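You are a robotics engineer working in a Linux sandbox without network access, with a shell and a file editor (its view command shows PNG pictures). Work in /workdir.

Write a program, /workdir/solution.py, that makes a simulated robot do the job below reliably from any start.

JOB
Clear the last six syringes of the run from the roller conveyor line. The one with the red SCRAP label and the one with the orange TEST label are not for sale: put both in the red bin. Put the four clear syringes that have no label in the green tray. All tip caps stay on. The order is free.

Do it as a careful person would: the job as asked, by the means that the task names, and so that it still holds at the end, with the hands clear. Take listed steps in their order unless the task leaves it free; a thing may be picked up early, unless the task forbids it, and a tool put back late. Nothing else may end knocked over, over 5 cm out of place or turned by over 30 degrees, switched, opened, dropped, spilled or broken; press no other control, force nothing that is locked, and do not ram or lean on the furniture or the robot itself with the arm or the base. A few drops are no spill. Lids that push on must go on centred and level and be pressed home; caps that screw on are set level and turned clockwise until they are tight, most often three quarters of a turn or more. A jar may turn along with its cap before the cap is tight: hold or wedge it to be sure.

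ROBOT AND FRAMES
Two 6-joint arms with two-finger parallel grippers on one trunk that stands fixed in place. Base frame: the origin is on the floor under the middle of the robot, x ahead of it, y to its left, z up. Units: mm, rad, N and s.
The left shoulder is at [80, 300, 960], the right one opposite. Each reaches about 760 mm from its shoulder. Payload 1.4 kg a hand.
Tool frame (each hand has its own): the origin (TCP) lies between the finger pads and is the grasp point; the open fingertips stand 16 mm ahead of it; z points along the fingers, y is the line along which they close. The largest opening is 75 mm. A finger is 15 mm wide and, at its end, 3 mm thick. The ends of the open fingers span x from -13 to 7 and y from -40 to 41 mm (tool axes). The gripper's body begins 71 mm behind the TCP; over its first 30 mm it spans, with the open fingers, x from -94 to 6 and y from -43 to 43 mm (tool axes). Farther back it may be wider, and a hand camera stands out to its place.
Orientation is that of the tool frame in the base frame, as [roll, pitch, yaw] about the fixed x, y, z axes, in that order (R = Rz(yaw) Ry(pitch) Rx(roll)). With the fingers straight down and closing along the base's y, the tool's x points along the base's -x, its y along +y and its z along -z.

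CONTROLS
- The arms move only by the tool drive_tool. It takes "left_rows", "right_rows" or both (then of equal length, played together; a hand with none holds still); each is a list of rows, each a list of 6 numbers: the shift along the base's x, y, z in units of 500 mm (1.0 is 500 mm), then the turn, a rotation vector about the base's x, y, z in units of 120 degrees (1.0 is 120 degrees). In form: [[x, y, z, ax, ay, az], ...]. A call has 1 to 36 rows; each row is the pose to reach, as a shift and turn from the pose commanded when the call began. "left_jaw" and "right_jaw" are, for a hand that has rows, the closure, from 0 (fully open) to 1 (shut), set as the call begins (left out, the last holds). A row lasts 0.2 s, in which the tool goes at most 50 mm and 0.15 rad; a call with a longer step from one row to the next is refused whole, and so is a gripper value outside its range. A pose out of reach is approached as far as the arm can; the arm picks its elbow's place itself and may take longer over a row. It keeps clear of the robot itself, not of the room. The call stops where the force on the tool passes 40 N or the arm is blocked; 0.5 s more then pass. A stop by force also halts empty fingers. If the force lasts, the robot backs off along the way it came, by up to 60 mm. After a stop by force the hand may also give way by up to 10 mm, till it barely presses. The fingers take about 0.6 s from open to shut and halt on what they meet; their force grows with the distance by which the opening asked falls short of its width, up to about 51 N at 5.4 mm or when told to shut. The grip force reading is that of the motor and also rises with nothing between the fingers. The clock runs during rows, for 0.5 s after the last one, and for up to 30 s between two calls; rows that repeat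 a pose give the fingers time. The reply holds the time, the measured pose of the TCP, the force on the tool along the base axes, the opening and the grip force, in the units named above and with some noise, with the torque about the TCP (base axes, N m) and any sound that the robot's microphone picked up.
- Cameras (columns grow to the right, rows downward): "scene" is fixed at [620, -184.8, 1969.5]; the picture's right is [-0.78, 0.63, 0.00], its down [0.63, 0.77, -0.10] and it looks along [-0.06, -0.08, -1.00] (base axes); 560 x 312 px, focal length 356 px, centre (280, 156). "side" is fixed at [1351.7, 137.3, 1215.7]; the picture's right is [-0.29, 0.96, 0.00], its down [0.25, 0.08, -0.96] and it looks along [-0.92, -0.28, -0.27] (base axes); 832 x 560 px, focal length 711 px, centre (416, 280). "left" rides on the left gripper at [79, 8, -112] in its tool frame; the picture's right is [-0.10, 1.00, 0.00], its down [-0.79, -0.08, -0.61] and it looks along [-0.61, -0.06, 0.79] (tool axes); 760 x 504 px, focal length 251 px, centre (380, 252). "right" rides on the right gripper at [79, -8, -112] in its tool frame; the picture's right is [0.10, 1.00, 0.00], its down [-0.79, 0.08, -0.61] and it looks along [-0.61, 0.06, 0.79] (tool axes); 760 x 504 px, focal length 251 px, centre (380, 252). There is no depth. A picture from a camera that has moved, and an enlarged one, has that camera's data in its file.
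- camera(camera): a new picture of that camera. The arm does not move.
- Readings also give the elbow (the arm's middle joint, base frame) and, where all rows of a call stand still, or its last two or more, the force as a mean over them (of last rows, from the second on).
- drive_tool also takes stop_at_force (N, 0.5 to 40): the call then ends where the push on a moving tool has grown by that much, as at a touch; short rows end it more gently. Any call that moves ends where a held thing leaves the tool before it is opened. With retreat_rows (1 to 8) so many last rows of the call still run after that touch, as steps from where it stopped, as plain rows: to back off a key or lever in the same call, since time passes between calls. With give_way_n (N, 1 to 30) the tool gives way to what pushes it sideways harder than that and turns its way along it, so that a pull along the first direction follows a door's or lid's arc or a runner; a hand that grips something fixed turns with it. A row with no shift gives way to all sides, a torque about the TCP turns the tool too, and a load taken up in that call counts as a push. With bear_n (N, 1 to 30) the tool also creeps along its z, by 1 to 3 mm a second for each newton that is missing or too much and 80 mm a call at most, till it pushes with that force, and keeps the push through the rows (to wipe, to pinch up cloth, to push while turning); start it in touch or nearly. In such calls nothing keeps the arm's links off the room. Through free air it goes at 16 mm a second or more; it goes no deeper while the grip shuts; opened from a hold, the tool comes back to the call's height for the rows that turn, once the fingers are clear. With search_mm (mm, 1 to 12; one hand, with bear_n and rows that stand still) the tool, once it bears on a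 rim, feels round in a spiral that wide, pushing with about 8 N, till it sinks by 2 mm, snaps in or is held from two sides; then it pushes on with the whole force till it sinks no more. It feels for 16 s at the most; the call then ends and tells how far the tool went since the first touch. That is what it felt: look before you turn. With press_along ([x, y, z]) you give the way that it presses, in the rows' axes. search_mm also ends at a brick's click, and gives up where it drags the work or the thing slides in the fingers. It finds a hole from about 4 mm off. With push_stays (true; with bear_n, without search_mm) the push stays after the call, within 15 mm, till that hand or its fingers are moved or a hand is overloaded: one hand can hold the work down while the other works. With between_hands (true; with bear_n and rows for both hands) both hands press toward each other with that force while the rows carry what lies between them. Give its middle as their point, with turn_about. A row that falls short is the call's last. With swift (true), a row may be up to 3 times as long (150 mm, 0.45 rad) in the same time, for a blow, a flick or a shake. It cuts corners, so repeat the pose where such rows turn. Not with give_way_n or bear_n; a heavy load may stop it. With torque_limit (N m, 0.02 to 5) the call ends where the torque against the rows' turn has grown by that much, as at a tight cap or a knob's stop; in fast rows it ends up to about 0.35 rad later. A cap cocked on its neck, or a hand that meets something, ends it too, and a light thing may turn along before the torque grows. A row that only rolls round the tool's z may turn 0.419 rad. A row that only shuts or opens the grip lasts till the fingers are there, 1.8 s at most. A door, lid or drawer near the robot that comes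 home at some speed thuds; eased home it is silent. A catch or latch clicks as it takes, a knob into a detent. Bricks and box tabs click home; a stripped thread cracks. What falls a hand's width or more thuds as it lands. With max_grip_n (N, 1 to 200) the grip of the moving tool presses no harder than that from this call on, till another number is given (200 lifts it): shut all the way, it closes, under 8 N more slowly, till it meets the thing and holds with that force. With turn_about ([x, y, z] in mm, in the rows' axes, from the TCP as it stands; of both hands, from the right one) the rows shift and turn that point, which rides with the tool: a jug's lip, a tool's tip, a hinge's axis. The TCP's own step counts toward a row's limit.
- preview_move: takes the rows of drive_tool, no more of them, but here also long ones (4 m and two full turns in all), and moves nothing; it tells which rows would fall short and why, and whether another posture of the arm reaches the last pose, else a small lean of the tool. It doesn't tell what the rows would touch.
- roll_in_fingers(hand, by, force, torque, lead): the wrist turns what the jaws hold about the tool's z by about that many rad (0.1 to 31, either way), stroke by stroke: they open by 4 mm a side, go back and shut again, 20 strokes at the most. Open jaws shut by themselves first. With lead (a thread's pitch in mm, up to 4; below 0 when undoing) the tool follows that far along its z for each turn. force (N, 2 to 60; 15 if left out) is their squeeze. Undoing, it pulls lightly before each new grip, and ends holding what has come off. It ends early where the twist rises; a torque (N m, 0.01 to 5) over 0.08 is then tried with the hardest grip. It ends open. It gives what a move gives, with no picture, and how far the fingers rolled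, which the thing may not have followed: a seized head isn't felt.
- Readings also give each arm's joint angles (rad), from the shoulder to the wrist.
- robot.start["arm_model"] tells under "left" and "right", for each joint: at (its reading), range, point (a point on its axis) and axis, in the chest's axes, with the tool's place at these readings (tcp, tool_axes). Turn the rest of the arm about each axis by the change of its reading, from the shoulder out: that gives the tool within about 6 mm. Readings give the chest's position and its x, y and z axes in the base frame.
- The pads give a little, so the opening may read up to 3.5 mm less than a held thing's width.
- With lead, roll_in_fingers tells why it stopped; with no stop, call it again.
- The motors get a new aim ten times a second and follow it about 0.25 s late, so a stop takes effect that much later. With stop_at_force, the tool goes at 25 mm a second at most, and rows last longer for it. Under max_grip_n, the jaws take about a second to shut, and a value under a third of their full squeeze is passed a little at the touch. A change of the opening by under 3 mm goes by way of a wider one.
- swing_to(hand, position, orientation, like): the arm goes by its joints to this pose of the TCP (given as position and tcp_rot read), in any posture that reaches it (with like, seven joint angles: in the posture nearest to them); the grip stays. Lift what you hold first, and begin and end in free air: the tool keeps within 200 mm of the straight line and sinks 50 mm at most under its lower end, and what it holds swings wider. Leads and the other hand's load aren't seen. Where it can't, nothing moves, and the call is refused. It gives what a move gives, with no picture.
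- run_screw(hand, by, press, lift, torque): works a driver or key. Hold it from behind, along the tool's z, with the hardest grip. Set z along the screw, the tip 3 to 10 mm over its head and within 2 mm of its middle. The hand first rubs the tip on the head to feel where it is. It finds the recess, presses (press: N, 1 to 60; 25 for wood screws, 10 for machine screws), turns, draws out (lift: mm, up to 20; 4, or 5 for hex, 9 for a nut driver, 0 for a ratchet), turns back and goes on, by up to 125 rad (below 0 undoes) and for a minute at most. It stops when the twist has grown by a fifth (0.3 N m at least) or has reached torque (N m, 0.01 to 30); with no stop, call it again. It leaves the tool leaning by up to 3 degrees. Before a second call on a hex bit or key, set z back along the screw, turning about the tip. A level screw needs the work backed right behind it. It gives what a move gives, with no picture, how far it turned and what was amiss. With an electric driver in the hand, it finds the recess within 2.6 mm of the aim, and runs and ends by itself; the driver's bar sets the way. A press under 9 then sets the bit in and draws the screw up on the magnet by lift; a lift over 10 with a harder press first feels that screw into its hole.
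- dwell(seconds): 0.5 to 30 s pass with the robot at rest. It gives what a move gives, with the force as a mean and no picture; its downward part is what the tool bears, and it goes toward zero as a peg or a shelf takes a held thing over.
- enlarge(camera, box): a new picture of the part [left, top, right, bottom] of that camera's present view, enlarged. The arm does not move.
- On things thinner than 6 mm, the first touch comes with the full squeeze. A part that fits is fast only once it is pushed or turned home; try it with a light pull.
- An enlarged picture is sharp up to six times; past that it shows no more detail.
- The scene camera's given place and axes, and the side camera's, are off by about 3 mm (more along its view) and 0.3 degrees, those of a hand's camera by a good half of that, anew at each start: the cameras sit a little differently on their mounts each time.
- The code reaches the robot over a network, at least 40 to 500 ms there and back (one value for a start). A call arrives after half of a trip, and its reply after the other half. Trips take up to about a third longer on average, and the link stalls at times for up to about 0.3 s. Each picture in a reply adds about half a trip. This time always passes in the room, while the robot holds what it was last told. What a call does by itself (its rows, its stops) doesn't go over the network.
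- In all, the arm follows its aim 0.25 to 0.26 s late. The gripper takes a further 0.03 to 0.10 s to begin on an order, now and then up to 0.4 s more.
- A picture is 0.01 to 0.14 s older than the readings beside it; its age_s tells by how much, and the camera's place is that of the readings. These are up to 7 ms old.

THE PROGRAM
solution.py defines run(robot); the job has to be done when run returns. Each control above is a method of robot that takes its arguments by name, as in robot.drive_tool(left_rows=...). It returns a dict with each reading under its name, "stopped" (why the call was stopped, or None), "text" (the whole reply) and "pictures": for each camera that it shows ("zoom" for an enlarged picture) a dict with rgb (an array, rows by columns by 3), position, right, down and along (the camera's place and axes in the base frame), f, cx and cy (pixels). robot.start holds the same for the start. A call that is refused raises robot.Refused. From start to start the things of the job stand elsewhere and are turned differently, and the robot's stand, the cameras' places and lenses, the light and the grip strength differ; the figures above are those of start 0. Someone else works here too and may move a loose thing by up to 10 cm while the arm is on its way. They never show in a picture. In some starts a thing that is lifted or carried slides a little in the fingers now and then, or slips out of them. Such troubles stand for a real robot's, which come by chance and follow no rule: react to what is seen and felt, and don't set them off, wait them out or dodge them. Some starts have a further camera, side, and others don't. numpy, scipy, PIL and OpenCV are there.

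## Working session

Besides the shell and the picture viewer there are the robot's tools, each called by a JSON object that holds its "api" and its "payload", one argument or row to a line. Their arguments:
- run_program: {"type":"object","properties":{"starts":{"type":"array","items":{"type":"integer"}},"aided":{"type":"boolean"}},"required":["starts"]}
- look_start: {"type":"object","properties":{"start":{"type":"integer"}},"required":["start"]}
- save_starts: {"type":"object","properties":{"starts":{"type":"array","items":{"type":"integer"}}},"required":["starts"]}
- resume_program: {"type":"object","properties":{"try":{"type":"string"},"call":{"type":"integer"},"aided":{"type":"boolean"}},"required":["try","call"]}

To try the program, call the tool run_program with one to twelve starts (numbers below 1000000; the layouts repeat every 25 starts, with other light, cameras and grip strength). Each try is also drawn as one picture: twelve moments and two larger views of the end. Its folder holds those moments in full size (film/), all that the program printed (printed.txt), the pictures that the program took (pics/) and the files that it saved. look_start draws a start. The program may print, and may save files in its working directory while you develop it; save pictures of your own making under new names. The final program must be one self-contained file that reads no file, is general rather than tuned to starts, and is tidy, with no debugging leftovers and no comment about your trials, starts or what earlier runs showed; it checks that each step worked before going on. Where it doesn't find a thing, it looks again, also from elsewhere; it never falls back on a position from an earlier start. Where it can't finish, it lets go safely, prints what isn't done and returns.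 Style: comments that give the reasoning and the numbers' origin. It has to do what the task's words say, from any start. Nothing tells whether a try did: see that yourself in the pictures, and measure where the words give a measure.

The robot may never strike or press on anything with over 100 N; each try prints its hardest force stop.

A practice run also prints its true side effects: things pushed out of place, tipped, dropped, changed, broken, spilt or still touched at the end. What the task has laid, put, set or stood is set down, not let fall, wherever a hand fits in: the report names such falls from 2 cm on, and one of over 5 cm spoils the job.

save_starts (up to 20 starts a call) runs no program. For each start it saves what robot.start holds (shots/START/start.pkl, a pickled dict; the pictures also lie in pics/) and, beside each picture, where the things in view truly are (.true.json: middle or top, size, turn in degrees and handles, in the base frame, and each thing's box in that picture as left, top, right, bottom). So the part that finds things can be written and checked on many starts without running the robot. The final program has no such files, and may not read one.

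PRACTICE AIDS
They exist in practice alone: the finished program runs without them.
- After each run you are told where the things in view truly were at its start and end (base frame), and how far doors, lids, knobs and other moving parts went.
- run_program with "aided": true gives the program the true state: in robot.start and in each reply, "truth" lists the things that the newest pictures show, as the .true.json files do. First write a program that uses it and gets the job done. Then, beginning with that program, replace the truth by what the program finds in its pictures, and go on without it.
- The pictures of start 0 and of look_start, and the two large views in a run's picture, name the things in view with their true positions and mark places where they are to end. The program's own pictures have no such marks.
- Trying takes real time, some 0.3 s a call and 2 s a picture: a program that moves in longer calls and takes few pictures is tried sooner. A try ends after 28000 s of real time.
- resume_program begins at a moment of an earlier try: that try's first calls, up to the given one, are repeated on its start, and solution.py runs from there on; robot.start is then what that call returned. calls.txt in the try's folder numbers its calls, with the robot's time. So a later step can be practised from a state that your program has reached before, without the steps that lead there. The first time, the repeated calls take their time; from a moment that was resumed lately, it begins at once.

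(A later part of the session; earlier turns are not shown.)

{"api": "run_program", "payload": {
  "starts": [25,30,34,38,29,48]
}}

```text
start 25: the program ran to its end; ended at 491 s after 351 calls; force stops 0; side effects: none; picture: runs/012_start25/film.png
truly, at the start (base frame, mm): syringe middle [770.0, -316.0, 890.0], turned 45.0 degrees; syringe tray middle [683.0, -89.0, 872.0], turned 115.0 degrees; syringe middle [680.0, -405.0, 890.0], turned 45.0 degrees; syringe middle [634.0, -450.0, 890.0], turned 45.0 degrees; syringe middle [589.0, -495.0, 890.0], turned 45.0 degrees; test syringe middle [722.0, -357.0, 890.0], turned -135.0 degrees; reject bin middle [573.0, 42.0, 897.0], turned 135.0 degrees; scrap syringe middle [542.0, -537.0, 890.0], turned -135.0 degrees; sponge middle [530.0, 219.0, 876.0]; tip cap middle [543.0, -448.0, 891.0], turned 45.0 degrees; tip cap middle [495.0, -490.0, 890.0], turned -135.0 degrees; tip cap middle [587.0, -403.0, 891.0], turned 45.0 degrees; tip cap middle [633.0, -359.0, 891.0], turned 45.0 degrees; roller chain middle [641.0, -434.0, 879.0], slid to -0.0 (shut -4.0, open 36.0); tip cap middle [675.0, -311.0, 890.0], turned -135.0 degrees; syringe plunger middle [604.0, -510.0, 890.0], slid to 0.0 (shut 0.0, open 66.0)
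truly, at the end (base frame, mm): syringe middle [783.0, -329.0, 891.0], turned 44.0 degrees; syringe tray middle [683.0, -89.0, 872.0], turned 115.0 degrees; syringe middle [686.0, -62.0, 876.0], turned 108.0 degrees; syringe middle [699.0, -93.0, 877.0], turned 112.0 degrees; syringe middle [712.0, -125.0, 877.0], turned 115.0 degrees; test syringe middle [578.0, 62.0, 875.0], turned -43.0 degrees; reject bin middle [573.0, 42.0, 897.0], turned 135.0 degrees; scrap syringe middle [604.0, 31.0, 875.0], turned -46.0 degrees; tip cap middle [736.0, -282.0, 890.0], turned 44.0 degrees; syringe plunger middle [798.0, -344.0, 891.0], slid to 0.0 (shut 0.0, open 66.0); sponge middle [530.0, 219.0, 876.0]; roller chain middle [641.0, -434.0, 879.0], slid to -0.0 (shut -4.0, open 36.0); tip cap middle [653.0, -153.0, 874.0], turned 115.0 degrees; syringe plunger middle [732.0, -117.0, 878.0], slid to -0.0 (shut 0.0, open 66.0); tip cap middle [639.0, -121.0, 874.0], turned 112.0 degrees; syringe plunger middle [718.0, -85.0, 878.0], slid to -0.0 (shut 0.0, open 66.0)
truly, parts that move: roller chain slides from -4 (shut) to 36 (open) mm: -0 at the start, -0 to -0 on the way, -0 at the end; syringe plunger slides from 0 (shut) to 66 (open) mm: 0 at the start, 0 to 0 on the way, -0 at the end; conveyor emergency stop slides from 0 (shut) to 8 (open) mm: 0 at the start, 0 to 0 on the way, 0 at the end; speed dial turns from 0 (shut) to 100 (open) degrees: 50 at the start, 50 to 50 on the way, 50 at the end
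Looking again, since a syringe is not where it was.
Looking again, since a syringe is not where it was.
244.4 CALL 195 stopped in row 3 (right hand): the held thing left the tool; the commanded pose is now the measured one e
Looking again, since a move was stopped (stopped in row 3 (right hand): the held thing left the tool; the commanded pose is now the measured one).
Looking again, since the green tray does not look as expected.
Looking again, since the green tray does not look as expected.
Looking again, since something is in the way of the syringe.
Looking again, since something is in the way of the syringe.
Looking again, since something is in the way of the syringe.
363.2 CALL 271 stopped in row 4 (right hand): the held thing left the tool; the commanded pose is now the measured one e
Looking again, since a move was stopped (stopped in row 4 (right hand): the held thing left the tool; the commanded pose is now the measured one).
Looking again, since the green tray does not look as expected.
Looking again, since the green tray does not look as expected.
Looking again, since something is in the way of the syringe.
NOT DONE: 3 of 4 syringes seen in the green tray.
Done: 2 of 2 syringes seen in the red bin.

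start 30: the program ran to its end; ended at 725 s after 589 calls; force stops 0; side effects: none; picture: runs/012_start30/film.png
truly, at the start (base frame, mm): syringe middle [521.0, -568.0, 890.0], turned 0.0 degrees; syringe tray middle [608.0, -349.0, 870.0], turned -97.0 degrees; syringe middle [394.0, -567.0, 890.0], turned 0.0 degrees; syringe middle [331.0, -566.0, 890.0], turned 0.0 degrees; syringe middle [267.0, -567.0, 890.0], turned 0.0 degrees; test syringe middle [458.0, -563.0, 890.0], turned 180.0 degrees; reject bin middle [635.0, -175.0, 897.0], turned 90.0 degrees; scrap syringe middle [204.0, -563.0, 890.0], turned 180.0 degrees; syringe plunger middle [204.0, -584.0, 890.0], slid to -0.0 (shut 0.0, open 66.0); tip cap middle [203.0, -497.0, 890.0], turned 180.0 degrees; syringe plunger middle [267.0, -588.0, 890.0], slid to 0.0 (shut 0.0, open 66.0); tip cap middle [267.0, -501.0, 891.0], turned 0.0 degrees; syringe plunger middle [331.0, -587.0, 890.0], slid to 0.0 (shut 0.0, open 66.0); tip cap middle [331.0, -500.0, 891.0], turned 0.0 degrees; roller chain middle [346.0, -560.0, 879.0], slid to -0.0 (shut -4.0, open 36.0); syringe plunger middle [394.0, -588.0, 890.0], slid to -0.0 (shut 0.0, open 66.0)
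truly, at the end (base frame, mm): syringe middle [624.0, -332.0, 875.0], turned 84.0 degrees; syringe tray middle [612.0, -346.0, 870.0], turned -98.0 degrees; syringe middle [620.0, -369.0, 875.0], turned 83.0 degrees; syringe middle [615.0, -397.0, 875.0], turned 81.0 degrees; syringe middle [626.0, -303.0, 875.0], turned 84.0 degrees; test syringe middle [648.0, -143.0, 875.0], turned -88.0 degrees; reject bin middle [635.0, -175.0, 897.0], turned 90.0 degrees; scrap syringe middle [647.0, -173.0, 875.0], turned -102.0 degrees; tip cap middle [560.0, -293.0, 872.0], turned 84.0 degrees; tip cap middle [559.0, -323.0, 872.0], turned 84.0 degrees; tip cap middle [583.0, -160.0, 872.0], turned -102.0 degrees; tip cap middle [582.0, -143.0, 872.0], turned -88.0 degrees; tip cap middle [555.0, -360.0, 872.0], turned 83.0 degrees; tip cap middle [549.0, -389.0, 872.0], turned 81.0 degrees; roller chain middle [346.0, -560.0, 879.0], slid to -0.0 (shut -4.0, open 36.0); syringe plunger middle [647.0, -306.0, 876.0], slid to -0.0 (shut 0.0, open 66.0)
truly, parts that move: syringe plunger slides from 0 (shut) to 66 (open) mm: -0 at the start, -0 to -0 on the way, -0 at the end; roller chain slides from -4 (shut) to 36 (open) mm: -0 at the start, -0 to -0 on the way, -0 at the end; conveyor emergency stop slides from 0 (shut) to 8 (open) mm: 0 at the start, 0 to 0 on the way, 0 at the end; speed dial turns from 0 (shut) to 100 (open) degrees: 50 at the start, 50 to 50 on the way, 50 at the end
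Looking again, since something is in the way of the syringe.
Looking again, since a syringe is not where it was.
Looking again, since something is in the way of the syringe.
Looking again, since something is in the way of the syringe.
Looking again, since a syringe is not where it was.
Looking again, since something is in the way of the syringe.
Looking again, since a syringe is not where it was.
Looking again, since a syringe is not where it was.
Looking again, since the syringe sits askew in the fingers.
Looking again, since a syringe is not where it was.
Looking again, since a syringe is not where it was.
Looking again, since a syringe is not where it was.
Looking again, since a syringe is not where it was.
Looking again, since a syringe is not where it was.
Looking again, since a syringe is not where it was.
Looking again, since a syringe is not where it was.
NOT DONE: 3 of 4 syringes seen in the green tray.
Done: 2 of 2 syringes seen in the red bin.

start 34: the program ran to its end; ended at 251 s after 194 calls; force stops 0; side effects: none; picture: runs/012_start34/film.png
truly, at the start (base frame, mm): syringe middle [521.0, -618.0, 890.0], turned 0.0 degrees; syringe tray middle [619.0, -377.0, 870.0], turned -109.0 degrees; syringe middle [394.0, -617.0, 890.0], turned 0.0 degrees; syringe middle [331.0, -616.0, 890.0], turned 0.0 degrees; syringe middle [267.0, -617.0, 890.0], turned 0.0 degrees; test syringe middle [458.0, -613.0, 890.0], turned 180.0 degrees; reject bin middle [599.0, -142.0, 897.0], turned -176.0 degrees; scrap syringe middle [204.0, -613.0, 890.0], turned 180.0 degrees; tip cap middle [203.0, -547.0, 890.0], turned 180.0 degrees; syringe plunger middle [204.0, -634.0, 890.0], slid to -0.0 (shut 0.0, open 66.0); tip cap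 middle [267.0, -551.0, 891.0], turned 0.0 degrees; syringe plunger middle [267.0, -638.0, 890.0], slid to 0.0 (shut 0.0, open 66.0); tip cap middle [331.0, -550.0, 891.0], turned 0.0 degrees; syringe plunger middle [331.0, -637.0, 890.0], slid to 0.0 (shut 0.0, open 66.0); roller chain middle [346.0, -610.0, 879.0], slid to -0.0 (shut -4.0, open 36.0); tip cap middle [394.0, -551.0, 891.0], turned 0.0 degrees
truly, at the end (base frame, mm): syringe middle [635.0, -362.0, 875.0], turned 73.0 degrees; syringe tray middle [619.0, -377.0, 870.0], turned -109.0 degrees; syringe middle [623.0, -397.0, 875.0], turned 69.0 degrees; syringe middle [645.0, -333.0, 875.0], turned 69.0 degrees; syringe middle [620.0, -426.0, 875.0], turned 72.0 degrees; test syringe middle [645.0, -124.0, 875.0], turned 10.0 degrees; reject bin middle [599.0, -142.0, 897.0], turned -176.0 degrees; scrap syringe middle [609.0, -149.0, 875.0], turned -173.0 degrees; tip cap middle [583.0, -312.0, 872.0], turned 68.0 degrees; tip cap middle [573.0, -341.0, 872.0], turned 73.0 degrees; tip cap middle [561.0, -375.0, 872.0], turned 69.0 degrees; syringe plunger middle [611.0, -170.0, 876.0], slid to 0.0 (shut 0.0, open 66.0); tip cap middle [558.0, -405.0, 872.0], turned 72.0 degrees; tip cap middle [604.0, -83.0, 872.0], turned -173.0 degrees; syringe plunger middle [642.0, -103.0, 876.0], slid to -0.0 (shut 0.0, open 66.0); tip cap middle [654.0, -189.0, 872.0], turned 10.0 degrees
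truly, parts that move: syringe plunger slides from 0 (shut) to 66 (open) mm: -0 at the start, -0 to -0 on the way, -0 at the end; roller chain slides from -4 (shut) to 36 (open) mm: -0 at the start, -0 to -0 on the way, -0 at the end; conveyor emergency stop slides from 0 (shut) to 8 (open) mm: 0 at the start, 0 to 0 on the way, 0 at the end; speed dial turns from 0 (shut) to 100 (open) degrees: 50 at the start, 50 to 50 on the way, 50 at the end
Done: 4 of 4 syringes seen in the green tray.
Done: 2 of 2 syringes seen in the red bin.

start 38: the program ran to its end; ended at 330 s after 236 calls; force stops 0; side effects: none; picture: runs/012_start38/film.png
truly, at the start (base frame, mm): syringe middle [770.0, -316.0, 890.0], turned 45.0 degrees; syringe tray middle [659.0, -92.0, 870.0], turned 135.0 degrees; syringe middle [680.0, -405.0, 890.0], turned 45.0 degrees; syringe middle [634.0, -450.0, 890.0], turned 45.0 degrees; syringe middle [589.0, -495.0, 890.0], turned 45.0 degrees; test syringe middle [722.0, -357.0, 890.0], turned -135.0 degrees; reject bin middle [497.0, 47.0, 897.0], turned -145.0 degrees; scrap syringe middle [542.0, -537.0, 890.0], turned -135.0 degrees; sponge middle [530.0, 219.0, 876.0]; tip cap middle [543.0, -448.0, 891.0], turned 45.0 degrees; tip cap middle [495.0, -490.0, 890.0], turned -135.0 degrees; tip cap middle [587.0, -403.0, 891.0], turned 45.0 degrees; tip cap middle [633.0, -359.0, 891.0], turned 45.0 degrees; roller chain middle [641.0, -434.0, 879.0], slid to -0.0 (shut -4.0, open 36.0); tip cap middle [675.0, -311.0, 890.0], turned -135.0 degrees; syringe plunger middle [604.0, -510.0, 890.0], slid to 0.0 (shut 0.0, open 66.0)
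truly, at the end (base frame, mm): syringe middle [773.0, -319.0, 891.0], turned 45.0 degrees; syringe tray middle [659.0, -92.0, 870.0], turned 135.0 degrees; syringe middle [655.0, -71.0, 875.0], turned 132.0 degrees; syringe middle [633.0, -53.0, 875.0], turned 132.0 degrees; syringe middle [676.0, -91.0, 875.0], turned 136.0 degrees; test syringe middle [515.0, 73.0, 875.0], turned 38.0 degrees; reject bin middle [497.0, 47.0, 897.0], turned -145.0 degrees; scrap syringe middle [491.0, 57.0, 875.0], turned 41.0 degrees; sponge middle [530.0, 219.0, 876.0]; syringe plunger middle [503.0, 91.0, 876.0], slid to 0.0 (shut 0.0, open 66.0); syringe plunger middle [477.0, 72.0, 876.0], slid to 0.0 (shut 0.0, open 66.0); tip cap middle [553.0, 19.0, 872.0], turned 38.0 degrees; tip cap middle [535.0, 8.0, 872.0], turned 41.0 degrees; kitchen scale middle [746.0, 350.0, 869.0], turned 135.0 degrees; tip cap middle [586.0, -99.0, 872.0], turned 132.0 degrees; tip cap middle [608.0, -118.0, 872.0], turned 132.0 degrees
truly, parts that move: roller chain slides from -4 (shut) to 36 (open) mm: -0 at the start, -0 to -0 on the way, -0 at the end; syringe plunger slides from 0 (shut) to 66 (open) mm: 0 at the start, 0 to 0 on the way, 0 at the end; conveyor emergency stop slides from 0 (shut) to 8 (open) mm: 0 at the start, 0 to 0 on the way, 0 at the end; speed dial turns from 0 (shut) to 100 (open) degrees: 50 at the start, 50 to 50 on the way, 50 at the end; kitchen scale tare button slides from 0 (shut) to 2 (open) mm: -0 at the start, -0 to -0 on the way, -0 at the end
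 72.0 CALL 53 stopped in row 5 (right hand): the held thing left the tool; the commanded pose is now the measured one e
Looking again, since a move was stopped (stopped in row 5 (right hand): the held thing left the tool; the commanded pose is now the measured one).
104.2 CALL 72 stopped in row 1 (right hand): the held thing left the tool; the commanded pose is now the measured one e
Looking again, since a move was stopped (stopped in row 1 (right hand): the held thing left the tool; the commanded pose is now the measured one).
290.9 CALL 210 stopped in row 4 (right hand): the held thing left the tool; the commanded pose is now the measured one e
Looking again, since a move was stopped (stopped in row 4 (right hand): the held thing left the tool; the commanded pose is now the measured one).
317.9 CALL 227 stopped in row 3 (right hand): the held thing left the tool; the commanded pose is now the measured one e
Looking again, since a move was stopped (stopped in row 3 (right hand): the held thing left the tool; the commanded pose is now the measured one).
NOT DONE: 3 of 4 syringes seen in the green tray.
Done: 2 of 2 syringes seen in the red bin.

start 29: the program ran to its end; ended at 342 s after 202 calls; force stops 0; side effects: none; picture: runs/012_start29/film.png
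truly, at the start (base frame, mm): syringe middle [521.0, -568.0, 890.0], turned 0.0 degrees; syringe tray middle [616.0, -343.0, 872.0], turned 68.0 degrees; syringe middle [394.0, -567.0, 890.0], turned 0.0 degrees; syringe middle [331.0, -566.0, 890.0], turned 0.0 degrees; syringe middle [267.0, -567.0, 890.0], turned 0.0 degrees; test syringe middle [458.0, -563.0, 890.0], turned 180.0 degrees; reject bin middle [704.0, -154.0, 897.0], turned 92.0 degrees; scrap syringe middle [204.0, -563.0, 890.0], turned 180.0 degrees; syringe plunger middle [204.0, -584.0, 890.0], slid to -0.0 (shut 0.0, open 66.0); tip cap middle [203.0, -497.0, 890.0], turned 180.0 degrees; tip cap middle [267.0, -501.0, 891.0], turned 0.0 degrees; syringe plunger middle [267.0, -588.0, 890.0], slid to 0.0 (shut 0.0, open 66.0); tip cap middle [331.0, -500.0, 891.0], turned 0.0 degrees; syringe plunger middle [331.0, -587.0, 890.0], slid to 0.0 (shut 0.0, open 66.0); roller chain middle [346.0, -560.0, 879.0], slid to -0.0 (shut -4.0, open 36.0); tip cap middle [394.0, -501.0, 891.0], turned 0.0 degrees
truly, at the end (base frame, mm): syringe middle [633.0, -325.0, 876.0], turned 69.0 degrees; syringe tray middle [616.0, -343.0, 872.0], turned 68.0 degrees; syringe middle [621.0, -357.0, 877.0], turned 66.0 degrees; syringe middle [607.0, -388.0, 878.0], turned 54.0 degrees; syringe middle [646.0, -294.0, 875.0], turned 66.0 degrees; test syringe middle [712.0, -112.0, 875.0], turned -91.0 degrees; reject bin middle [704.0, -154.0, 897.0], turned 92.0 degrees; scrap syringe middle [707.0, -147.0, 875.0], turned -106.0 degrees; tip cap middle [559.0, -332.0, 874.0], turned 65.0 degrees; tip cap middle [571.0, -301.0, 873.0], turned 69.0 degrees; tip cap middle [546.0, -363.0, 875.0], turned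 53.0 degrees; tip cap middle [586.0, -266.0, 873.0], turned 66.0 degrees; roller chain middle [346.0, -560.0, 879.0], slid to -0.0 (shut -4.0, open 36.0); tip cap middle [643.0, -132.0, 872.0], turned -106.0 degrees; tip cap middle [646.0, -114.0, 872.0], turned -91.0 degrees
truly, parts that move: syringe plunger slides from 0 (shut) to 66 (open) mm: -0 at the start, -0 to -0 on the way, -0 at the end; roller chain slides from -4 (shut) to 36 (open) mm: -0 at the start, -0 to -0 on the way, -0 at the end; conveyor emergency stop slides from 0 (shut) to 8 (open) mm: 0 at the start, 0 to 0 on the way, 0 at the end; speed dial turns from 0 (shut) to 100 (open) degrees: 50 at the start, 50 to 50 on the way, 50 at the end
Looking again, since the green tray does not look as expected.
Done: 4 of 4 syringes seen in the green tray.
Done: 2 of 2 syringes seen in the red bin.

start 48: the program ran to its end; ended at 305 s after 194 calls; force stops 0; side effects: none; picture: runs/012_start48/film.png
truly, at the start (base frame, mm): syringe middle [571.0, -568.0, 890.0], turned 0.0 degrees; syringe tray middle [660.0, -332.0, 872.0], turned 18.0 degrees; syringe middle [444.0, -567.0, 890.0], turned 0.0 degrees; syringe middle [381.0, -566.0, 890.0], turned 0.0 degrees; syringe middle [317.0, -567.0, 890.0], turned 0.0 degrees; test syringe middle [508.0, -563.0, 890.0], turned 180.0 degrees; reject bin middle [651.0, -113.0, 897.0], turned -3.0 degrees; scrap syringe middle [254.0, -563.0, 890.0], turned 180.0 degrees; tip cap middle [253.0, -497.0, 890.0], turned 180.0 degrees; syringe plunger middle [254.0, -584.0, 890.0], slid to -0.0 (shut 0.0, open 66.0); tip cap middle [317.0, -501.0, 891.0], turned 0.0 degrees; syringe plunger middle [317.0, -588.0, 890.0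], slid to 0.0 (shut 0.0, open 66.0); tip cap middle [381.0, -500.0, 891.0], turned 0.0 degrees; syringe plunger middle [381.0, -587.0, 890.0], slid to 0.0 (shut 0.0, open 66.0); roller chain middle [396.0, -560.0, 879.0], slid to -0.0 (shut -4.0, open 36.0); tip cap middle [444.0, -501.0, 891.0], turned 0.0 degrees
truly, at the end (base frame, mm): syringe middle [620.0, -351.0, 878.0], turned 19.0 degrees; syringe tray middle [660.0, -332.0, 872.0], turned 18.0 degrees; syringe middle [652.0, -341.0, 877.0], turned 16.0 degrees; syringe middle [684.0, -334.0, 876.0], turned 11.0 degrees; syringe middle [708.0, -324.0, 875.0], turned 24.0 degrees; test syringe middle [695.0, -103.0, 875.0], turned 140.0 degrees; reject bin middle [651.0, -113.0, 897.0], turned -4.0 degrees; scrap syringe middle [671.0, -97.0, 875.0], turned 5.0 degrees; tip cap middle [599.0, -288.0, 875.0], turned 19.0 degrees; roller chain middle [396.0, -560.0, 879.0], slid to -0.0 (shut -4.0, open 36.0); tip cap middle [632.0, -278.0, 874.0], turned 16.0 degrees; syringe plunger middle [626.0, -371.0, 878.0], slid to -0.0 (shut 0.0, open 66.0)
truly, parts that move: syringe plunger slides from 0 (shut) to 66 (open) mm: -0 at the start, -0 to -0 on the way, -0 at the end; roller chain slides from -4 (shut) to 36 (open) mm: -0 at the start, -0 to -0 on the way, -0 at the end; conveyor emergency stop slides from 0 (shut) to 8 (open) mm: 0 at the start, 0 to 0 on the way, 0 at the end; speed dial turns from 0 (shut) to 100 (open) degrees: 50 at the start, 50 to 50 on the way, 50 at the end
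Done: 4 of 4 syringes seen in the green tray.
Done: 2 of 2 syringes seen in the red bin.
```

```bash
cd /workdir; ls; ls src; wc -l src/*; cat mk.sh; ls runs | tail -30
```

```text
calls.py
dev.py
dev_aided.py
dl.py
dv.py
e1.py
e2.py
e3.py
e4.py
e4s.py
fits.py
fric.py
fric2.py
held.py
kin.py
lib.py
mk.sh
mosaic.py
nudge.py
old
pics
reach.py
replay.py
runs
shots
solution.py
src
start0
t_fing.py
t_fit.py
t_load.py
t_plan.py
t_reach.py
t_spot.py
t_survey.py
tk.py
truth.py
view
a_geometry.py
b_arm.py
c_vision.py
d_cell.py
e_survey.py
f_motion.py
g_plan.py
h_job.py
  103 src/a_geometry.py
  124 src/b_arm.py
  258 src/c_vision.py
  118 src/d_cell.py
  164 src/e_survey.py
  130 src/f_motion.py
  116 src/g_plan.py
  323 src/h_job.py
 1336 total
#!/bin/bash
cat src/*.py $@ > solution.py; python -m pyflakes solution.py 2>/dev/null; python -c "import ast;ast.parse(open('solution.py').read())"
003_start14
004_start14
005_start14
006_start14
007_start14
008_start0
008_start1
008_start2
008_start23
008_start3
008_start4
009_start1
010_start1
011_start25
011_start26
011_start27
011_start30
011_start32
011_start34
011_start38
011_start47
012_start25
012_start29
012_start30
012_start34
012_start38
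012_start48
```

```bash
cd /workdir; cat src/a_geometry.py src/b_arm.py src/c_vision.py
```

```text
import itertools
from dataclasses import dataclass

import cv2
import numpy as np
from scipy.linalg import eigh
from scipy.spatial.transform import Rotation

DEG = np.pi / 180
UP = np.array([0.0, 0.0, 1.0])

# Sizes of the cell's fixed parts and of the goods (mm), measured in enlarged pictures.
TABLE_Z = 860.0
ROLLER_Z, ROLLER_R, ROLLER_HALF, PITCH = 879.0, 10.5, 47.5, 31.75
VALLEY_Z = 890.3        # axis of a barrel that rests on two rollers
BARREL_R, FLANGE_R, HALF_LENGTH = 9.0, 13.5, 75.0
LYING = 11.0            # a syringe on a flat floor: its middle above that floor
WALL = 2.5              # walls and floors of tray and bin
TRAY_SIZE, BIN_SIZE = (176.0, 142.0, 20.0), (185.0, 125.0, 75.0)
LANE, RIB_HALF, RIB_TOP = 34.0, 50.0, 16.0
GAP_HALF, LINE_HALF, LINE_TOP = 55.0, 118.0, 890.0      # the conveyor's side covers

COUNT = 6
FARTHEST = 800.0        # mm from the arm's foot; it grasps nothing farther off
GRIP_FORCE = 30.0       # N
SLACK = 20.0            # mm of reach to keep in hand, for the arm's sag and for corrections
TRAVEL_GAP = 20.0       # mm between the travelling hand and anything else


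# ---------------------------------------------------------------- poses

def pose(R, p):
    """4 x 4 poses from rotations and places; like most helpers here it takes batches."""
    R, p = np.asarray(R, float), np.asarray(p, float)
    T = np.zeros(np.broadcast_shapes(R.shape[:-2], p.shape[:-1]) + (4, 4))
    T[..., :3, :3], T[..., :3, 3], T[..., 3, 3] = R, p, 1.0
    return T


def turn(vector):
    """Rotation matrices from rotation vectors."""
    vector = np.asarray(vector, float)
    return Rotation.from_rotvec(vector.reshape(-1, 3)).as_matrix().reshape(vector.shape + (3,))


def about(axis, angle):
    return turn(np.multiply.outer(angle, np.eye(3)[axis]))


def turn_of(R):
    return Rotation.from_matrix(R).as_rotvec()


def level(x, y, z, heading):
    return pose(about(2, heading), np.stack(np.broadcast_arrays(x, y, z), -1))


def heading_of(T):
    return np.arctan2(T[..., 1, 0], T[..., 0, 0])


def shifted(T, shift):
    return pose(T[..., :3, :3], T[..., :3, 3] + shift)


def carry(T, points):
    """Points given in the frame T, in T's parent frame."""
    return points @ np.swapaxes(T[..., :3, :3], -1, -2) + T[..., None, :3, 3]


def place_in(T, point):
    """A point of the parent frame, in the frame T."""
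    return (point - T[:3, 3]) @ T[:3, :3]


def unit(v):
    return v / np.linalg.norm(v, axis=-1, keepdims=True)


def wrap(angle):
    return (angle + np.pi) % (2 * np.pi) - np.pi


def ramp(value, zero, one):
    return np.clip((value - zero) / (one - zero), 0, 1)


def grid(*axes):
    """Every combination of the given values, one flat array per axis."""
    return [a.ravel() for a in np.meshgrid(*axes, indexing="ij")]


def polyline(corners, spacing):
    corners = np.asarray(corners, float)
    parts = [np.linspace(a, b, int(np.ceil(np.linalg.norm(b - a) / spacing)) or 1, endpoint=False)
             for a, b in zip(corners, corners[1:])]
    return np.concatenate(parts + [corners[-1:]])


def tool_turn(heading, pitch, roll):
    """Fingers down with the tool's x (the camera's side) at this heading; then rolled about that
    level line and pitched about the closing line. A negative pitch lowers the camera."""
    return about(2, heading) @ about(0, np.pi + np.asarray(roll)) @ about(1, pitch)


# ---------------------------------------------------------------- reach and clearance

class Reach:
    """Closed-form kinematics of the right arm, from the robot's own arm model.

    The first joint swings an upright plane, the next three pitch within it, and the last two
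    axes cross in the wrist point, which is fixed in the tool frame."""

    def __init__(self, start):
        model = start["arm_model"]["right"]
        real = [i for i, axis in enumerate(model["axis"]) if np.any(axis)]
        at, self.limits, point, axis = (np.array(model[key], float)[real]
                                        for key in ("at", "range", "point", "axis"))
        chest = pose(np.array(start["chest axes"]).T, start["chest position"])
        point, axis = carry(chest, point), unit(axis) @ chest[:3, :3].T
        tool = chest @ pose(np.array(model["tool_axes"]).T, model["tcp"])
        wrist = point[5] + axis[5] * ((point[4] - point[5]) @ axis[5])
        self.wrist = place_in(tool, wrist)
        self.foot = point[0]
        outward = np.cross(axis[1], UP)
        chain = np.array([point[1], point[2], point[3], wrist]) - self.foot
        chain = chain @ outward + 1j * chain[:, 2]      # the arm's plane as complex numbers
        self.shoulder, self.links = chain[0], np.abs(np.diff(chain))
        self.point, self.axis, self.at, self.home = point, axis, at, tool
        self.zero = np.zeros(6)
        self.zero = at - self.joints(tool)[0]

    def tool(self, q):
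        """The tool's pose at these joint angles."""
        T = np.eye(4)
        for point, R in zip(self.point, turn(self.axis * (q - self.at)[:, None])):
            T = T @ pose(R, point - R @ point)
        return T @ self.home

    def joints(self, T):
        """Joint angles (elbow up) for tool poses, and the stretch left in the arm (mm)."""
        x, z = T[..., :3, 0], T[..., :3, 2]
        wrist = T[..., :3, :3] @ self.wrist + T[..., :3, 3] - self.foot
        outward = unit(wrist * [1, 1, 0])
        across = np.cross(UP, outward)
        last = unit(np.sum(z * outward, -1)[..., None] * outward + z[..., 2:] * UP)
        hand = np.sum(last * outward, -1) + 1j * last[..., 2]
        upper, lower, short = self.links
        span = np.sum(wrist * outward, -1) + 1j * wrist[..., 2] - short * hand - self.shoulder
        bend = np.arccos(np.clip((abs(span) ** 2 - upper ** 2 - lower ** 2) / (2 * upper * lower), -1, 1))
        rise = np.angle(span) + np.arctan2(lower * np.sin(bend), upper + lower * np.cos(bend))
        fifth = np.cross(across, last)
        q = np.stack([np.arctan2(outward[..., 1], outward[..., 0]), -rise, bend,
                      rise - bend - np.angle(hand), -np.arcsin(np.clip(np.sum(z * across, -1), -1, 1)),
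                      np.arctan2(np.sum(np.cross(fifth, x) * z, -1), np.sum(fifth * x, -1))], -1)
        middle = self.limits.mean(1)
        return wrap(q + self.zero - middle) + middle, upper + lower - abs(span)

    def slack(self, T, joints=slice(None)):
        """How far poses are from the edge of the workspace, in mm. A joint's spare angle counts
        by a lever of 150 mm, about the distance from the wrist to the fingertips."""
        q, stretch = self.joints(T)
        spare = np.minimum(q - self.limits[:, 0], self.limits[:, 1] - q)[..., joints].min(-1)
        return np.minimum(stretch, 150 * spare)

    def bearing(self, p):
        """Heading from places back to the arm's foot: there the last joint is in mid-range."""
        return np.arctan2(self.foot[1] - p[..., 1], self.foot[0] - p[..., 0])

    def leaned(self, T, slack):
        """The poses, each leaned outward about its TCP just enough to have that much slack."""
        axis = np.cross(UP, unit((self.foot - T[:, :3, 3]) * [1, 1, 0]))
        leans = np.arange(0, 60, 0.25) * DEG
        tries = pose(turn(axis[:, None] * leans[:, None]) @ T[:, None, :3, :3], T[:, None, :3, 3])
        # A lean that gains less than 0.3 mm a degree is not worth making.
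        worth = np.minimum(self.slack(tries, [3]), slack) - 0.3 * leans / DEG
        return tries[np.arange(len(T)), worth.argmax(1)]


# A finger's outline in the tool frame, measured in pictures: for some heights z, its edge on
# the camera's side, its sloping back edge, and its thickness.
FINGER_Z = np.array([-55.0, -44.0, -31.0, -12.0, 16.0])
FINGER_FRONT = np.array([12.0, 11.0, 10.0, 8.4, 6.0])
FINGER_BACK = np.array([-92.0, -67.0, -47.0, -29.0, -6.0])
FINGER_THICK = np.array([19.0, 15.5, 11.0, 5.5, 2.5])
TIP = np.array([0.0, 0.0, 16.0])


def hand_points(opening):
    """Points on the fingers, the gripper's body, the camera and its rod, in the tool frame."""
    points = []
    for z in (16, 13, 10, 6, 2, -3, -9, -16, -24, -33, -44, -55):
        front, back, thick = (np.interp(z, FINGER_Z, v) for v in (FINGER_FRONT, FINGER_BACK, FINGER_THICK))
        for side in (-1, 1):
            y = side * (opening / 2 + thick)
            points.append(polyline([[back, y, z], [front, y, z]], 6 if z > 0 else 16))
    for back, front, y, z in ((-94, 8, 45, -66), (-94, 8, 45, -84), (-94, 8, 45, -101),
                              (-77, -11, 35, -125), (-77, -11, 35, -165)):
        points.append(polyline([[front, -y, z], [front, y, z], [back, y, z], [back, -y, z], [front, -y, z]], 18))
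    points.append(polyline([[-14, -5, -109], [72, -8, -109]], 11))
    points.append(np.array([(x, y, z) for y in (-19, -8, 3)
                            for x, z in ((71, -120), (89, -106), (102, -123), (84, -137))]))
    return np.concatenate(points)


def block(T, x, y, half_x, half_y, top):
    """An upright obstacle, placed in the frame T: middle, heading, half sizes and top height."""
    return [*carry(T, np.array([[x, y, 0.0]]))[0, :2], heading_of(T), half_x, half_y, top]


def box_blocks(T, size):
    x, y, top = size[0] / 2, size[1] / 2, TABLE_Z + size[2]
    return ([block(T, 0, 0, x, y, TABLE_Z + WALL)]
            + [block(T, s * (x - WALL / 2), 0, WALL / 2, y, top) for s in (-1, 1)]
            + [block(T, 0, s * (y - WALL / 2), x, WALL / 2, top) for s in (-1, 1)])


def lift_needed(points, margin, blocks):
    """How far each set of points must rise to stay `margin` clear of all blocks and the table.
    Blocks reach down to the floor, so a pose that is clear can also be left straight upward."""
    points = points.astype(np.float32)
    ground = np.full(points.shape[:-1], TABLE_Z, np.float32)
    for x, y, heading, half_x, half_y, top in np.float32(blocks):
        dx, dy, c, s = points[..., 0] - x, points[..., 1] - y, np.cos(heading), np.sin(heading)
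        over = (abs(c * dx + s * dy) < half_x + margin) & (abs(c * dy - s * dx) < half_y + margin)
        ground[over] = np.maximum(ground[over], top)
    return (ground + margin - points[..., 2]).max(-1)


# ---------------------------------------------------------------- pictures

LIGHT, BLUE, GREEN, RED = range(4)      # the channels of View.features
ANY = 4                                 # stands for a change of either sign in any of them


class View:
    """A picture with its camera."""

    def __init__(self, picture):
        axes = np.column_stack([picture[key] for key in ("right", "down", "along")])
        self.camera = pose(Rotation.from_matrix(axes).as_matrix(), picture["position"])
        self.f = picture["f"]
        self.centre = np.array([picture["cx"], picture["cy"]]) - 0.5    # arrays index pixel middles
        self.rgb = picture["rgb"]
        self.size = np.array(self.rgb.shape[1::-1])
        # Logarithms turn contrasts into differences that do not depend on the exposure; the
        # offset keeps the grain of black parts small. Barrels and both labels are light in the
        # red channel, where the rollers are dark.
        r, g, b = cv2.split(np.log(cv2.GaussianBlur(np.float32(self.rgb), (0, 0), 0.7) + 25))
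        self.features = cv2.merge([r, b, np.minimum(g - r, g - b), r - np.maximum(g, b)])

    @property
    def eye(self):
        return self.camera[:3, 3]

    def depth(self, points):
        return (points - self.eye) @ self.camera[:3, 2]

    def pixels(self, points):
        local = (points - self.eye) @ self.camera[:3, :3]
        return self.centre + self.f * local[..., :2] / np.maximum(local[..., 2:], 1.0)

    def shows(self, points, border=0):
        px = self.pixels(points)
        return (self.depth(points) > 15) & np.all((px >= border) & (px <= self.size - 1 - border), -1)

    def on_plane(self, px, z):
        rays = np.insert((px - self.centre) / self.f, 2, 1.0, -1) @ self.camera[:3, :3].T
        return self.eye + rays * (z - self.eye[2]) / rays[..., 2:]


def sample(image, px):
    px = np.float32(px)
    return cv2.remap(image, px[..., 0], px[..., 1], cv2.INTER_LINEAR, borderMode=cv2.BORDER_REPLICATE)


@dataclass
class Edges:
    """Points at which a model expects an edge, with the edge's normal in the picture. A step has
    `gain` x `channel` higher on the inner side; a ridge is a thin light line of that half width."""
    points: np.ndarray
    normals: np.ndarray
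    channel: np.ndarray
    gain: np.ndarray
    ridge: np.ndarray

    @staticmethod
    def along(view, corners, spacing, channel, gain, ridge=0.0):
        """Edges along a line that runs clockwise round its thing in the picture, `spacing` px apart."""
        fine = polyline(corners, 0.5)
        steps = np.diff(view.pixels(fine), axis=0)
        length = np.linalg.norm(steps, axis=1) * view.shows(fine[1:], 3)
        marks = np.flatnonzero(np.diff(np.cumsum(length) // spacing, prepend=0))
        normals = steps[marks] @ [[0, -1], [1, 0]] / length[marks, None]
        same = np.ones(len(marks))
        return Edges(fine[marks], normals, np.full(len(marks), channel), gain * same,
                     ridge * view.f / view.depth(fine[marks]))

    @staticmethod
    def joined(parts):
        return Edges(*(np.concatenate(v) for v in zip(*(vars(part).values() for part in parts))))

    def only(self, chosen):
        return Edges(*(v[chosen] for v in vars(self).values()))


def silhouette(view, points):
    """The closed, clockwise line of those points of a convex solid that bound it in the picture."""
    points = points[view.depth(points) > 15]
    if len(points) < 3:
        return points[:0]
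    order = cv2.convexHull(np.float32(view.pixels(points)), returnPoints=False).ravel()
    return points[np.append(order, order[0])]


def painted(view, things):
    """A picture of which thing (1, 2, ...; each a list of convex solids) covers each pixel."""
    image = np.zeros(view.size[::-1], np.uint8)
    for number, solids in enumerate(things, 1):
        for solid in solids:
            line = silhouette(view, solid)
            if len(line):
                cv2.fillConvexPoly(image, np.int32(np.round(view.pixels(line) * 4)), number, shift=2)
    return image


def look_up(image, px):
    px = np.clip(np.round(px).astype(int), 0, np.array(image.shape[1::-1]) - 1)
    return image[px[..., 1], px[..., 0]]


def outlines(view, things, spacing=6):
    """The visible outlines of things, each given as (convex solids, channel, gain)."""
    things = sorted(things, key=lambda thing: -np.linalg.norm(thing[0][0].mean(0) - view.eye))
    owner = painted(view, [thing[0] for thing in things])
    parts = []
    for number, (solids, channel, gain) in enumerate(things, 1):
        for solid in solids:
            line = silhouette(view, solid)
            if len(line):
                edges = Edges.along(view, line, spacing, channel, gain)
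                px, out = view.pixels(edges.points), 2.5 * edges.normals
                parts.append(edges.only((look_up(owner, px - out) == number) & (look_up(owner, px + out) < number)))
    return Edges.joined(parts) if parts else None


def revolved(T, profile):
    """A convex solid of revolution about T's x axis, from (x, radius) pairs."""
    angles = np.arange(24) * 15 * DEG
    return carry(T, np.array([(x, r * np.cos(a), r * np.sin(a)) for x, r in profile for a in angles]))


# Barrel with its shoulder, tip cap, and flange with the plunger's disc; x points to the cap.
SYRINGE_PARTS = (((-66, BARREL_R), (30, BARREL_R), (34.5, 7.5), (37.5, 4.5)),
                 ((37.5, 4.2), (72, 3.1), (HALF_LENGTH, 1.8)),
                 ((-HALF_LENGTH, 12), (-68, FLANGE_R), (-65.5, FLANGE_R)))


def syringe_solids(T):
    return [revolved(T, part) for part in SYRINGE_PARTS]


def rollers(line, first, last):
    """These rollers, as things for `outlines`: blue, with black gaps between them."""
    profile = ((-ROLLER_HALF, 9), (1.5 - ROLLER_HALF, ROLLER_R), (ROLLER_HALF - 1.5, ROLLER_R), (ROLLER_HALF, 9))
    return [([revolved(line @ level(0, k * PITCH, 0, 0), profile)], BLUE, 4.0) for k in range(first, last + 1)]


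def hand_solids(T, opening):
    """Both fingers in convex slices, and the gripper's body. In pictures the gap between the
    fingers is 1.6 mm wider than the opening reads."""
    solids = [np.array(list(itertools.product((-94, 12), (-46, 46), (-58, -100))), float)]
    for side, i in itertools.product((-1, 1), range(len(FINGER_Z) - 1)):
        solids.append(np.array([(x[k], side * (opening / 2 + 0.8 + out * FINGER_THICK[k]), FINGER_Z[k])
                                for k in (i, i + 1) for x in (FINGER_FRONT, FINGER_BACK) for out in (0, 1)]))
    return [carry(T, solid) for solid in solids]


def rounded(size, inset, z):
    """A closed line `inset` mm inside a box's outer wall; the corners have a radius of 8 mm."""
    angles = np.linspace(0, np.pi / 2, 5)
    arcs = [np.c_[sx * (size[0] / 2 - 8) + (8 - inset) * np.cos(angles + k * np.pi / 2),
                  sy * (size[1] / 2 - 8) + (8 - inset) * np.sin(angles + k * np.pi / 2), np.full(5, z)]
            for k, (sx, sy) in enumerate(((1, 1), (-1, 1), (-1, -1), (1, -1)))]
    return np.concatenate(arcs + [arcs[0][:1]])


def box_solid(T, box):
    return carry(T, np.concatenate([polyline(rounded(box.size, 0, z), 12) for z in (0, box.size[2] - 0.5)]))


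def box_edges(view, T, box, spacing=6):
    """A box's outline against the table, and the light tops of its rim and of the tray's ribs.
    The outline's foot is left out, since the steel table mirrors the wall there."""
    line = silhouette(view, box_solid(T, box))
    if not len(line):
        return None
    outline = Edges.along(view, line, spacing, box.channel, 1.4 / box.tint)
    parts = [outline.only(place_in(T, outline.points)[:, 2] > 0.3 * box.size[2])]
    ridges = [rounded(box.size, WALL / 2, box.size[2])]
    if box is TRAY:
        ridges += [np.array([[-RIB_HALF, y, RIB_TOP], [RIB_HALF, y, RIB_TOP]]) for y in (-LANE, 0, LANE)]
    parts += [Edges.along(view, carry(T, ridge), spacing, LIGHT, 6.0, WALL / 2) for ridge in ridges]
    return Edges.joined(parts)


def responses(view, edges, reach):
    """How much the picture looks like each edge, 0 to 1, at offsets of -reach to reach px along
    its normal. Values saturate, so that a glint counts no more than a plain clear edge."""
    pad = 8
    offsets = np.arange(-reach - pad, reach + pad + 1)
    px = view.pixels(edges.points)[:, None] + offsets[:, None] * edges.normals[:, None]
    sideways = edges.normals[:, None] @ [[0, 1], [-1, 0]]
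    profile = sum(sample(view.features, px + k * sideways) for k in (-1.5, 0, 1.5)) / 3
    rows, at = np.arange(len(px))[:, None], np.arange(pad, len(offsets) - pad)
    width = np.clip(np.round(edges.ridge + 1.5).astype(int), 2, pad)[:, None]
    inner, outer = profile[rows, at - width], profile[rows, at + width]
    ridge = profile[rows, at] - (inner + outer) / 2 - abs(inner - outer) / 3
    change = np.where(edges.ridge[:, None, None] > 0, ridge, profile[rows, at - 1] - profile[rows, at + 1])
    change = np.dstack([change, np.linalg.norm(change, axis=-1)])[rows[:, 0], :, edges.channel]
    return np.tanh(np.maximum(change * edges.gain[:, None], 0))


@dataclass
class Fit:
    move: np.ndarray    # takes the model from where it was expected to where the picture shows it
    support: float      # the share of the model's edges that are then found in place
    weakest: float      # the same share, among the edges that pin down the least certain motion


def twists(shifts=(), turns=()):
    """The ways in which a model may be off, as one standard deviation each: shifts in mm and
    rotation vectors in rad."""
    return np.array([[*v, 0, 0, 0] for v in shifts] + [[0, 0, 0, *v] for v in turns], float)


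def fit_edges(view, edges_at, freedom, pivot):
    """Move a model until its edges lie on those of the picture.

    edges_at(move) gives the edges of the moved model, and `freedom` the twists (about `pivot`)
    that are allowed. A random search over the whole freedom comes first, so that the least
    squares that follow do not settle on a neighbouring roller or rib."""
    def motion(amounts):
        twist = amounts @ freedom
        R = turn(twist[3:])
        return pose(R, pivot + twist[:3] - R @ pivot)

    amounts, random = np.zeros(len(freedom)), np.random.default_rng(0)
    for stage in range(3):
        edges = edges_at(motion(amounts))
        if edges is None or len(edges.points) < 20:
            return Fit(np.eye(4), 0.0, 0.0)
        rows, px = np.arange(len(edges.points)), view.pixels(edges.points)
        slope = np.stack([np.sum((view.pixels(carry(motion(0.01 * one), edges.points)) - px) * edges.normals, 1) / 0.01
                          for one in np.eye(len(freedom))], 1)
        reach = int(np.clip(2.5 * np.percentile(np.linalg.norm(slope, axis=1), 92) + 6, 8, 60)) if stage == 0 else 8
        response, offsets = responses(view, edges, reach), np.arange(-reach, reach + 1)
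        step = np.zeros(len(freedom))
        if stage == 0:
            tries = random.normal(size=(3000, len(freedom)))
            for blur in reach / np.array([7, 10, 14, 20, 28]):
                soft = cv2.GaussianBlur(np.pad(response, ((0, 0), (1, 1))), (int(3 * blur) * 2 + 3, 1), blur)
                soft -= soft.mean(1, keepdims=True)
                soft[:, [0, -1]] = 0
                reached = np.clip(np.round(tries @ slope.T).astype(int) + reach + 1, 0, 2 * reach + 2)
                score = soft[rows, reached].mean(1)
                best = tries[np.argsort(-score * np.exp(-np.sum(tries ** 2, 1) / 80))[:30]]
                jitter = blur * np.linalg.cholesky(np.linalg.inv(slope.T @ slope / len(rows) + blur ** 2 * np.eye(len(step))))
                tries = np.concatenate([best, np.repeat(best, 40, 0) + 0.5 * random.normal(size=(1200, len(step))) @ jitter.T])
            step = tries[0]
        for window in (3.0, 2.0, 1.5, 1.5):
            weight = response ** 3 * np.exp(-0.5 * ((offsets - (slope @ step)[:, None]) / window) ** 2)
            peak = np.clip(weight.argmax(1), 2, 2 * reach - 2)
            near = peak[:, None] + np.arange(-2, 3)
            local = np.take_along_axis(response, near, 1) ** 3 + 1e-9
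            found = np.sum(local * offsets[near], 1) / local.sum(1)
            # Neighbouring edges share their errors, so each counts as if it were 2 px uncertain.
            trust = response[rows, peak] * np.exp(-0.5 * ((found - slope @ step) / window) ** 2) / 2.0 ** 2
            step = np.linalg.solve(slope.T @ (trust[:, None] * slope) + np.eye(len(step)),
                                   slope.T @ (trust * found) - amounts)
        amounts = amounts + step
    in_place = (response[rows, peak] > 0.25) & (abs(found - slope @ step) < 1.5)
    # A box that has slid lengthwise still matches along its sides; only its ends tell.
    found_share = eigh(*(part.T @ part + 4 * np.eye(len(step)) for part in (slope[in_place], slope)), eigvals_only=True)
    return Fit(motion(amounts), in_place.mean(), found_share.min())
```

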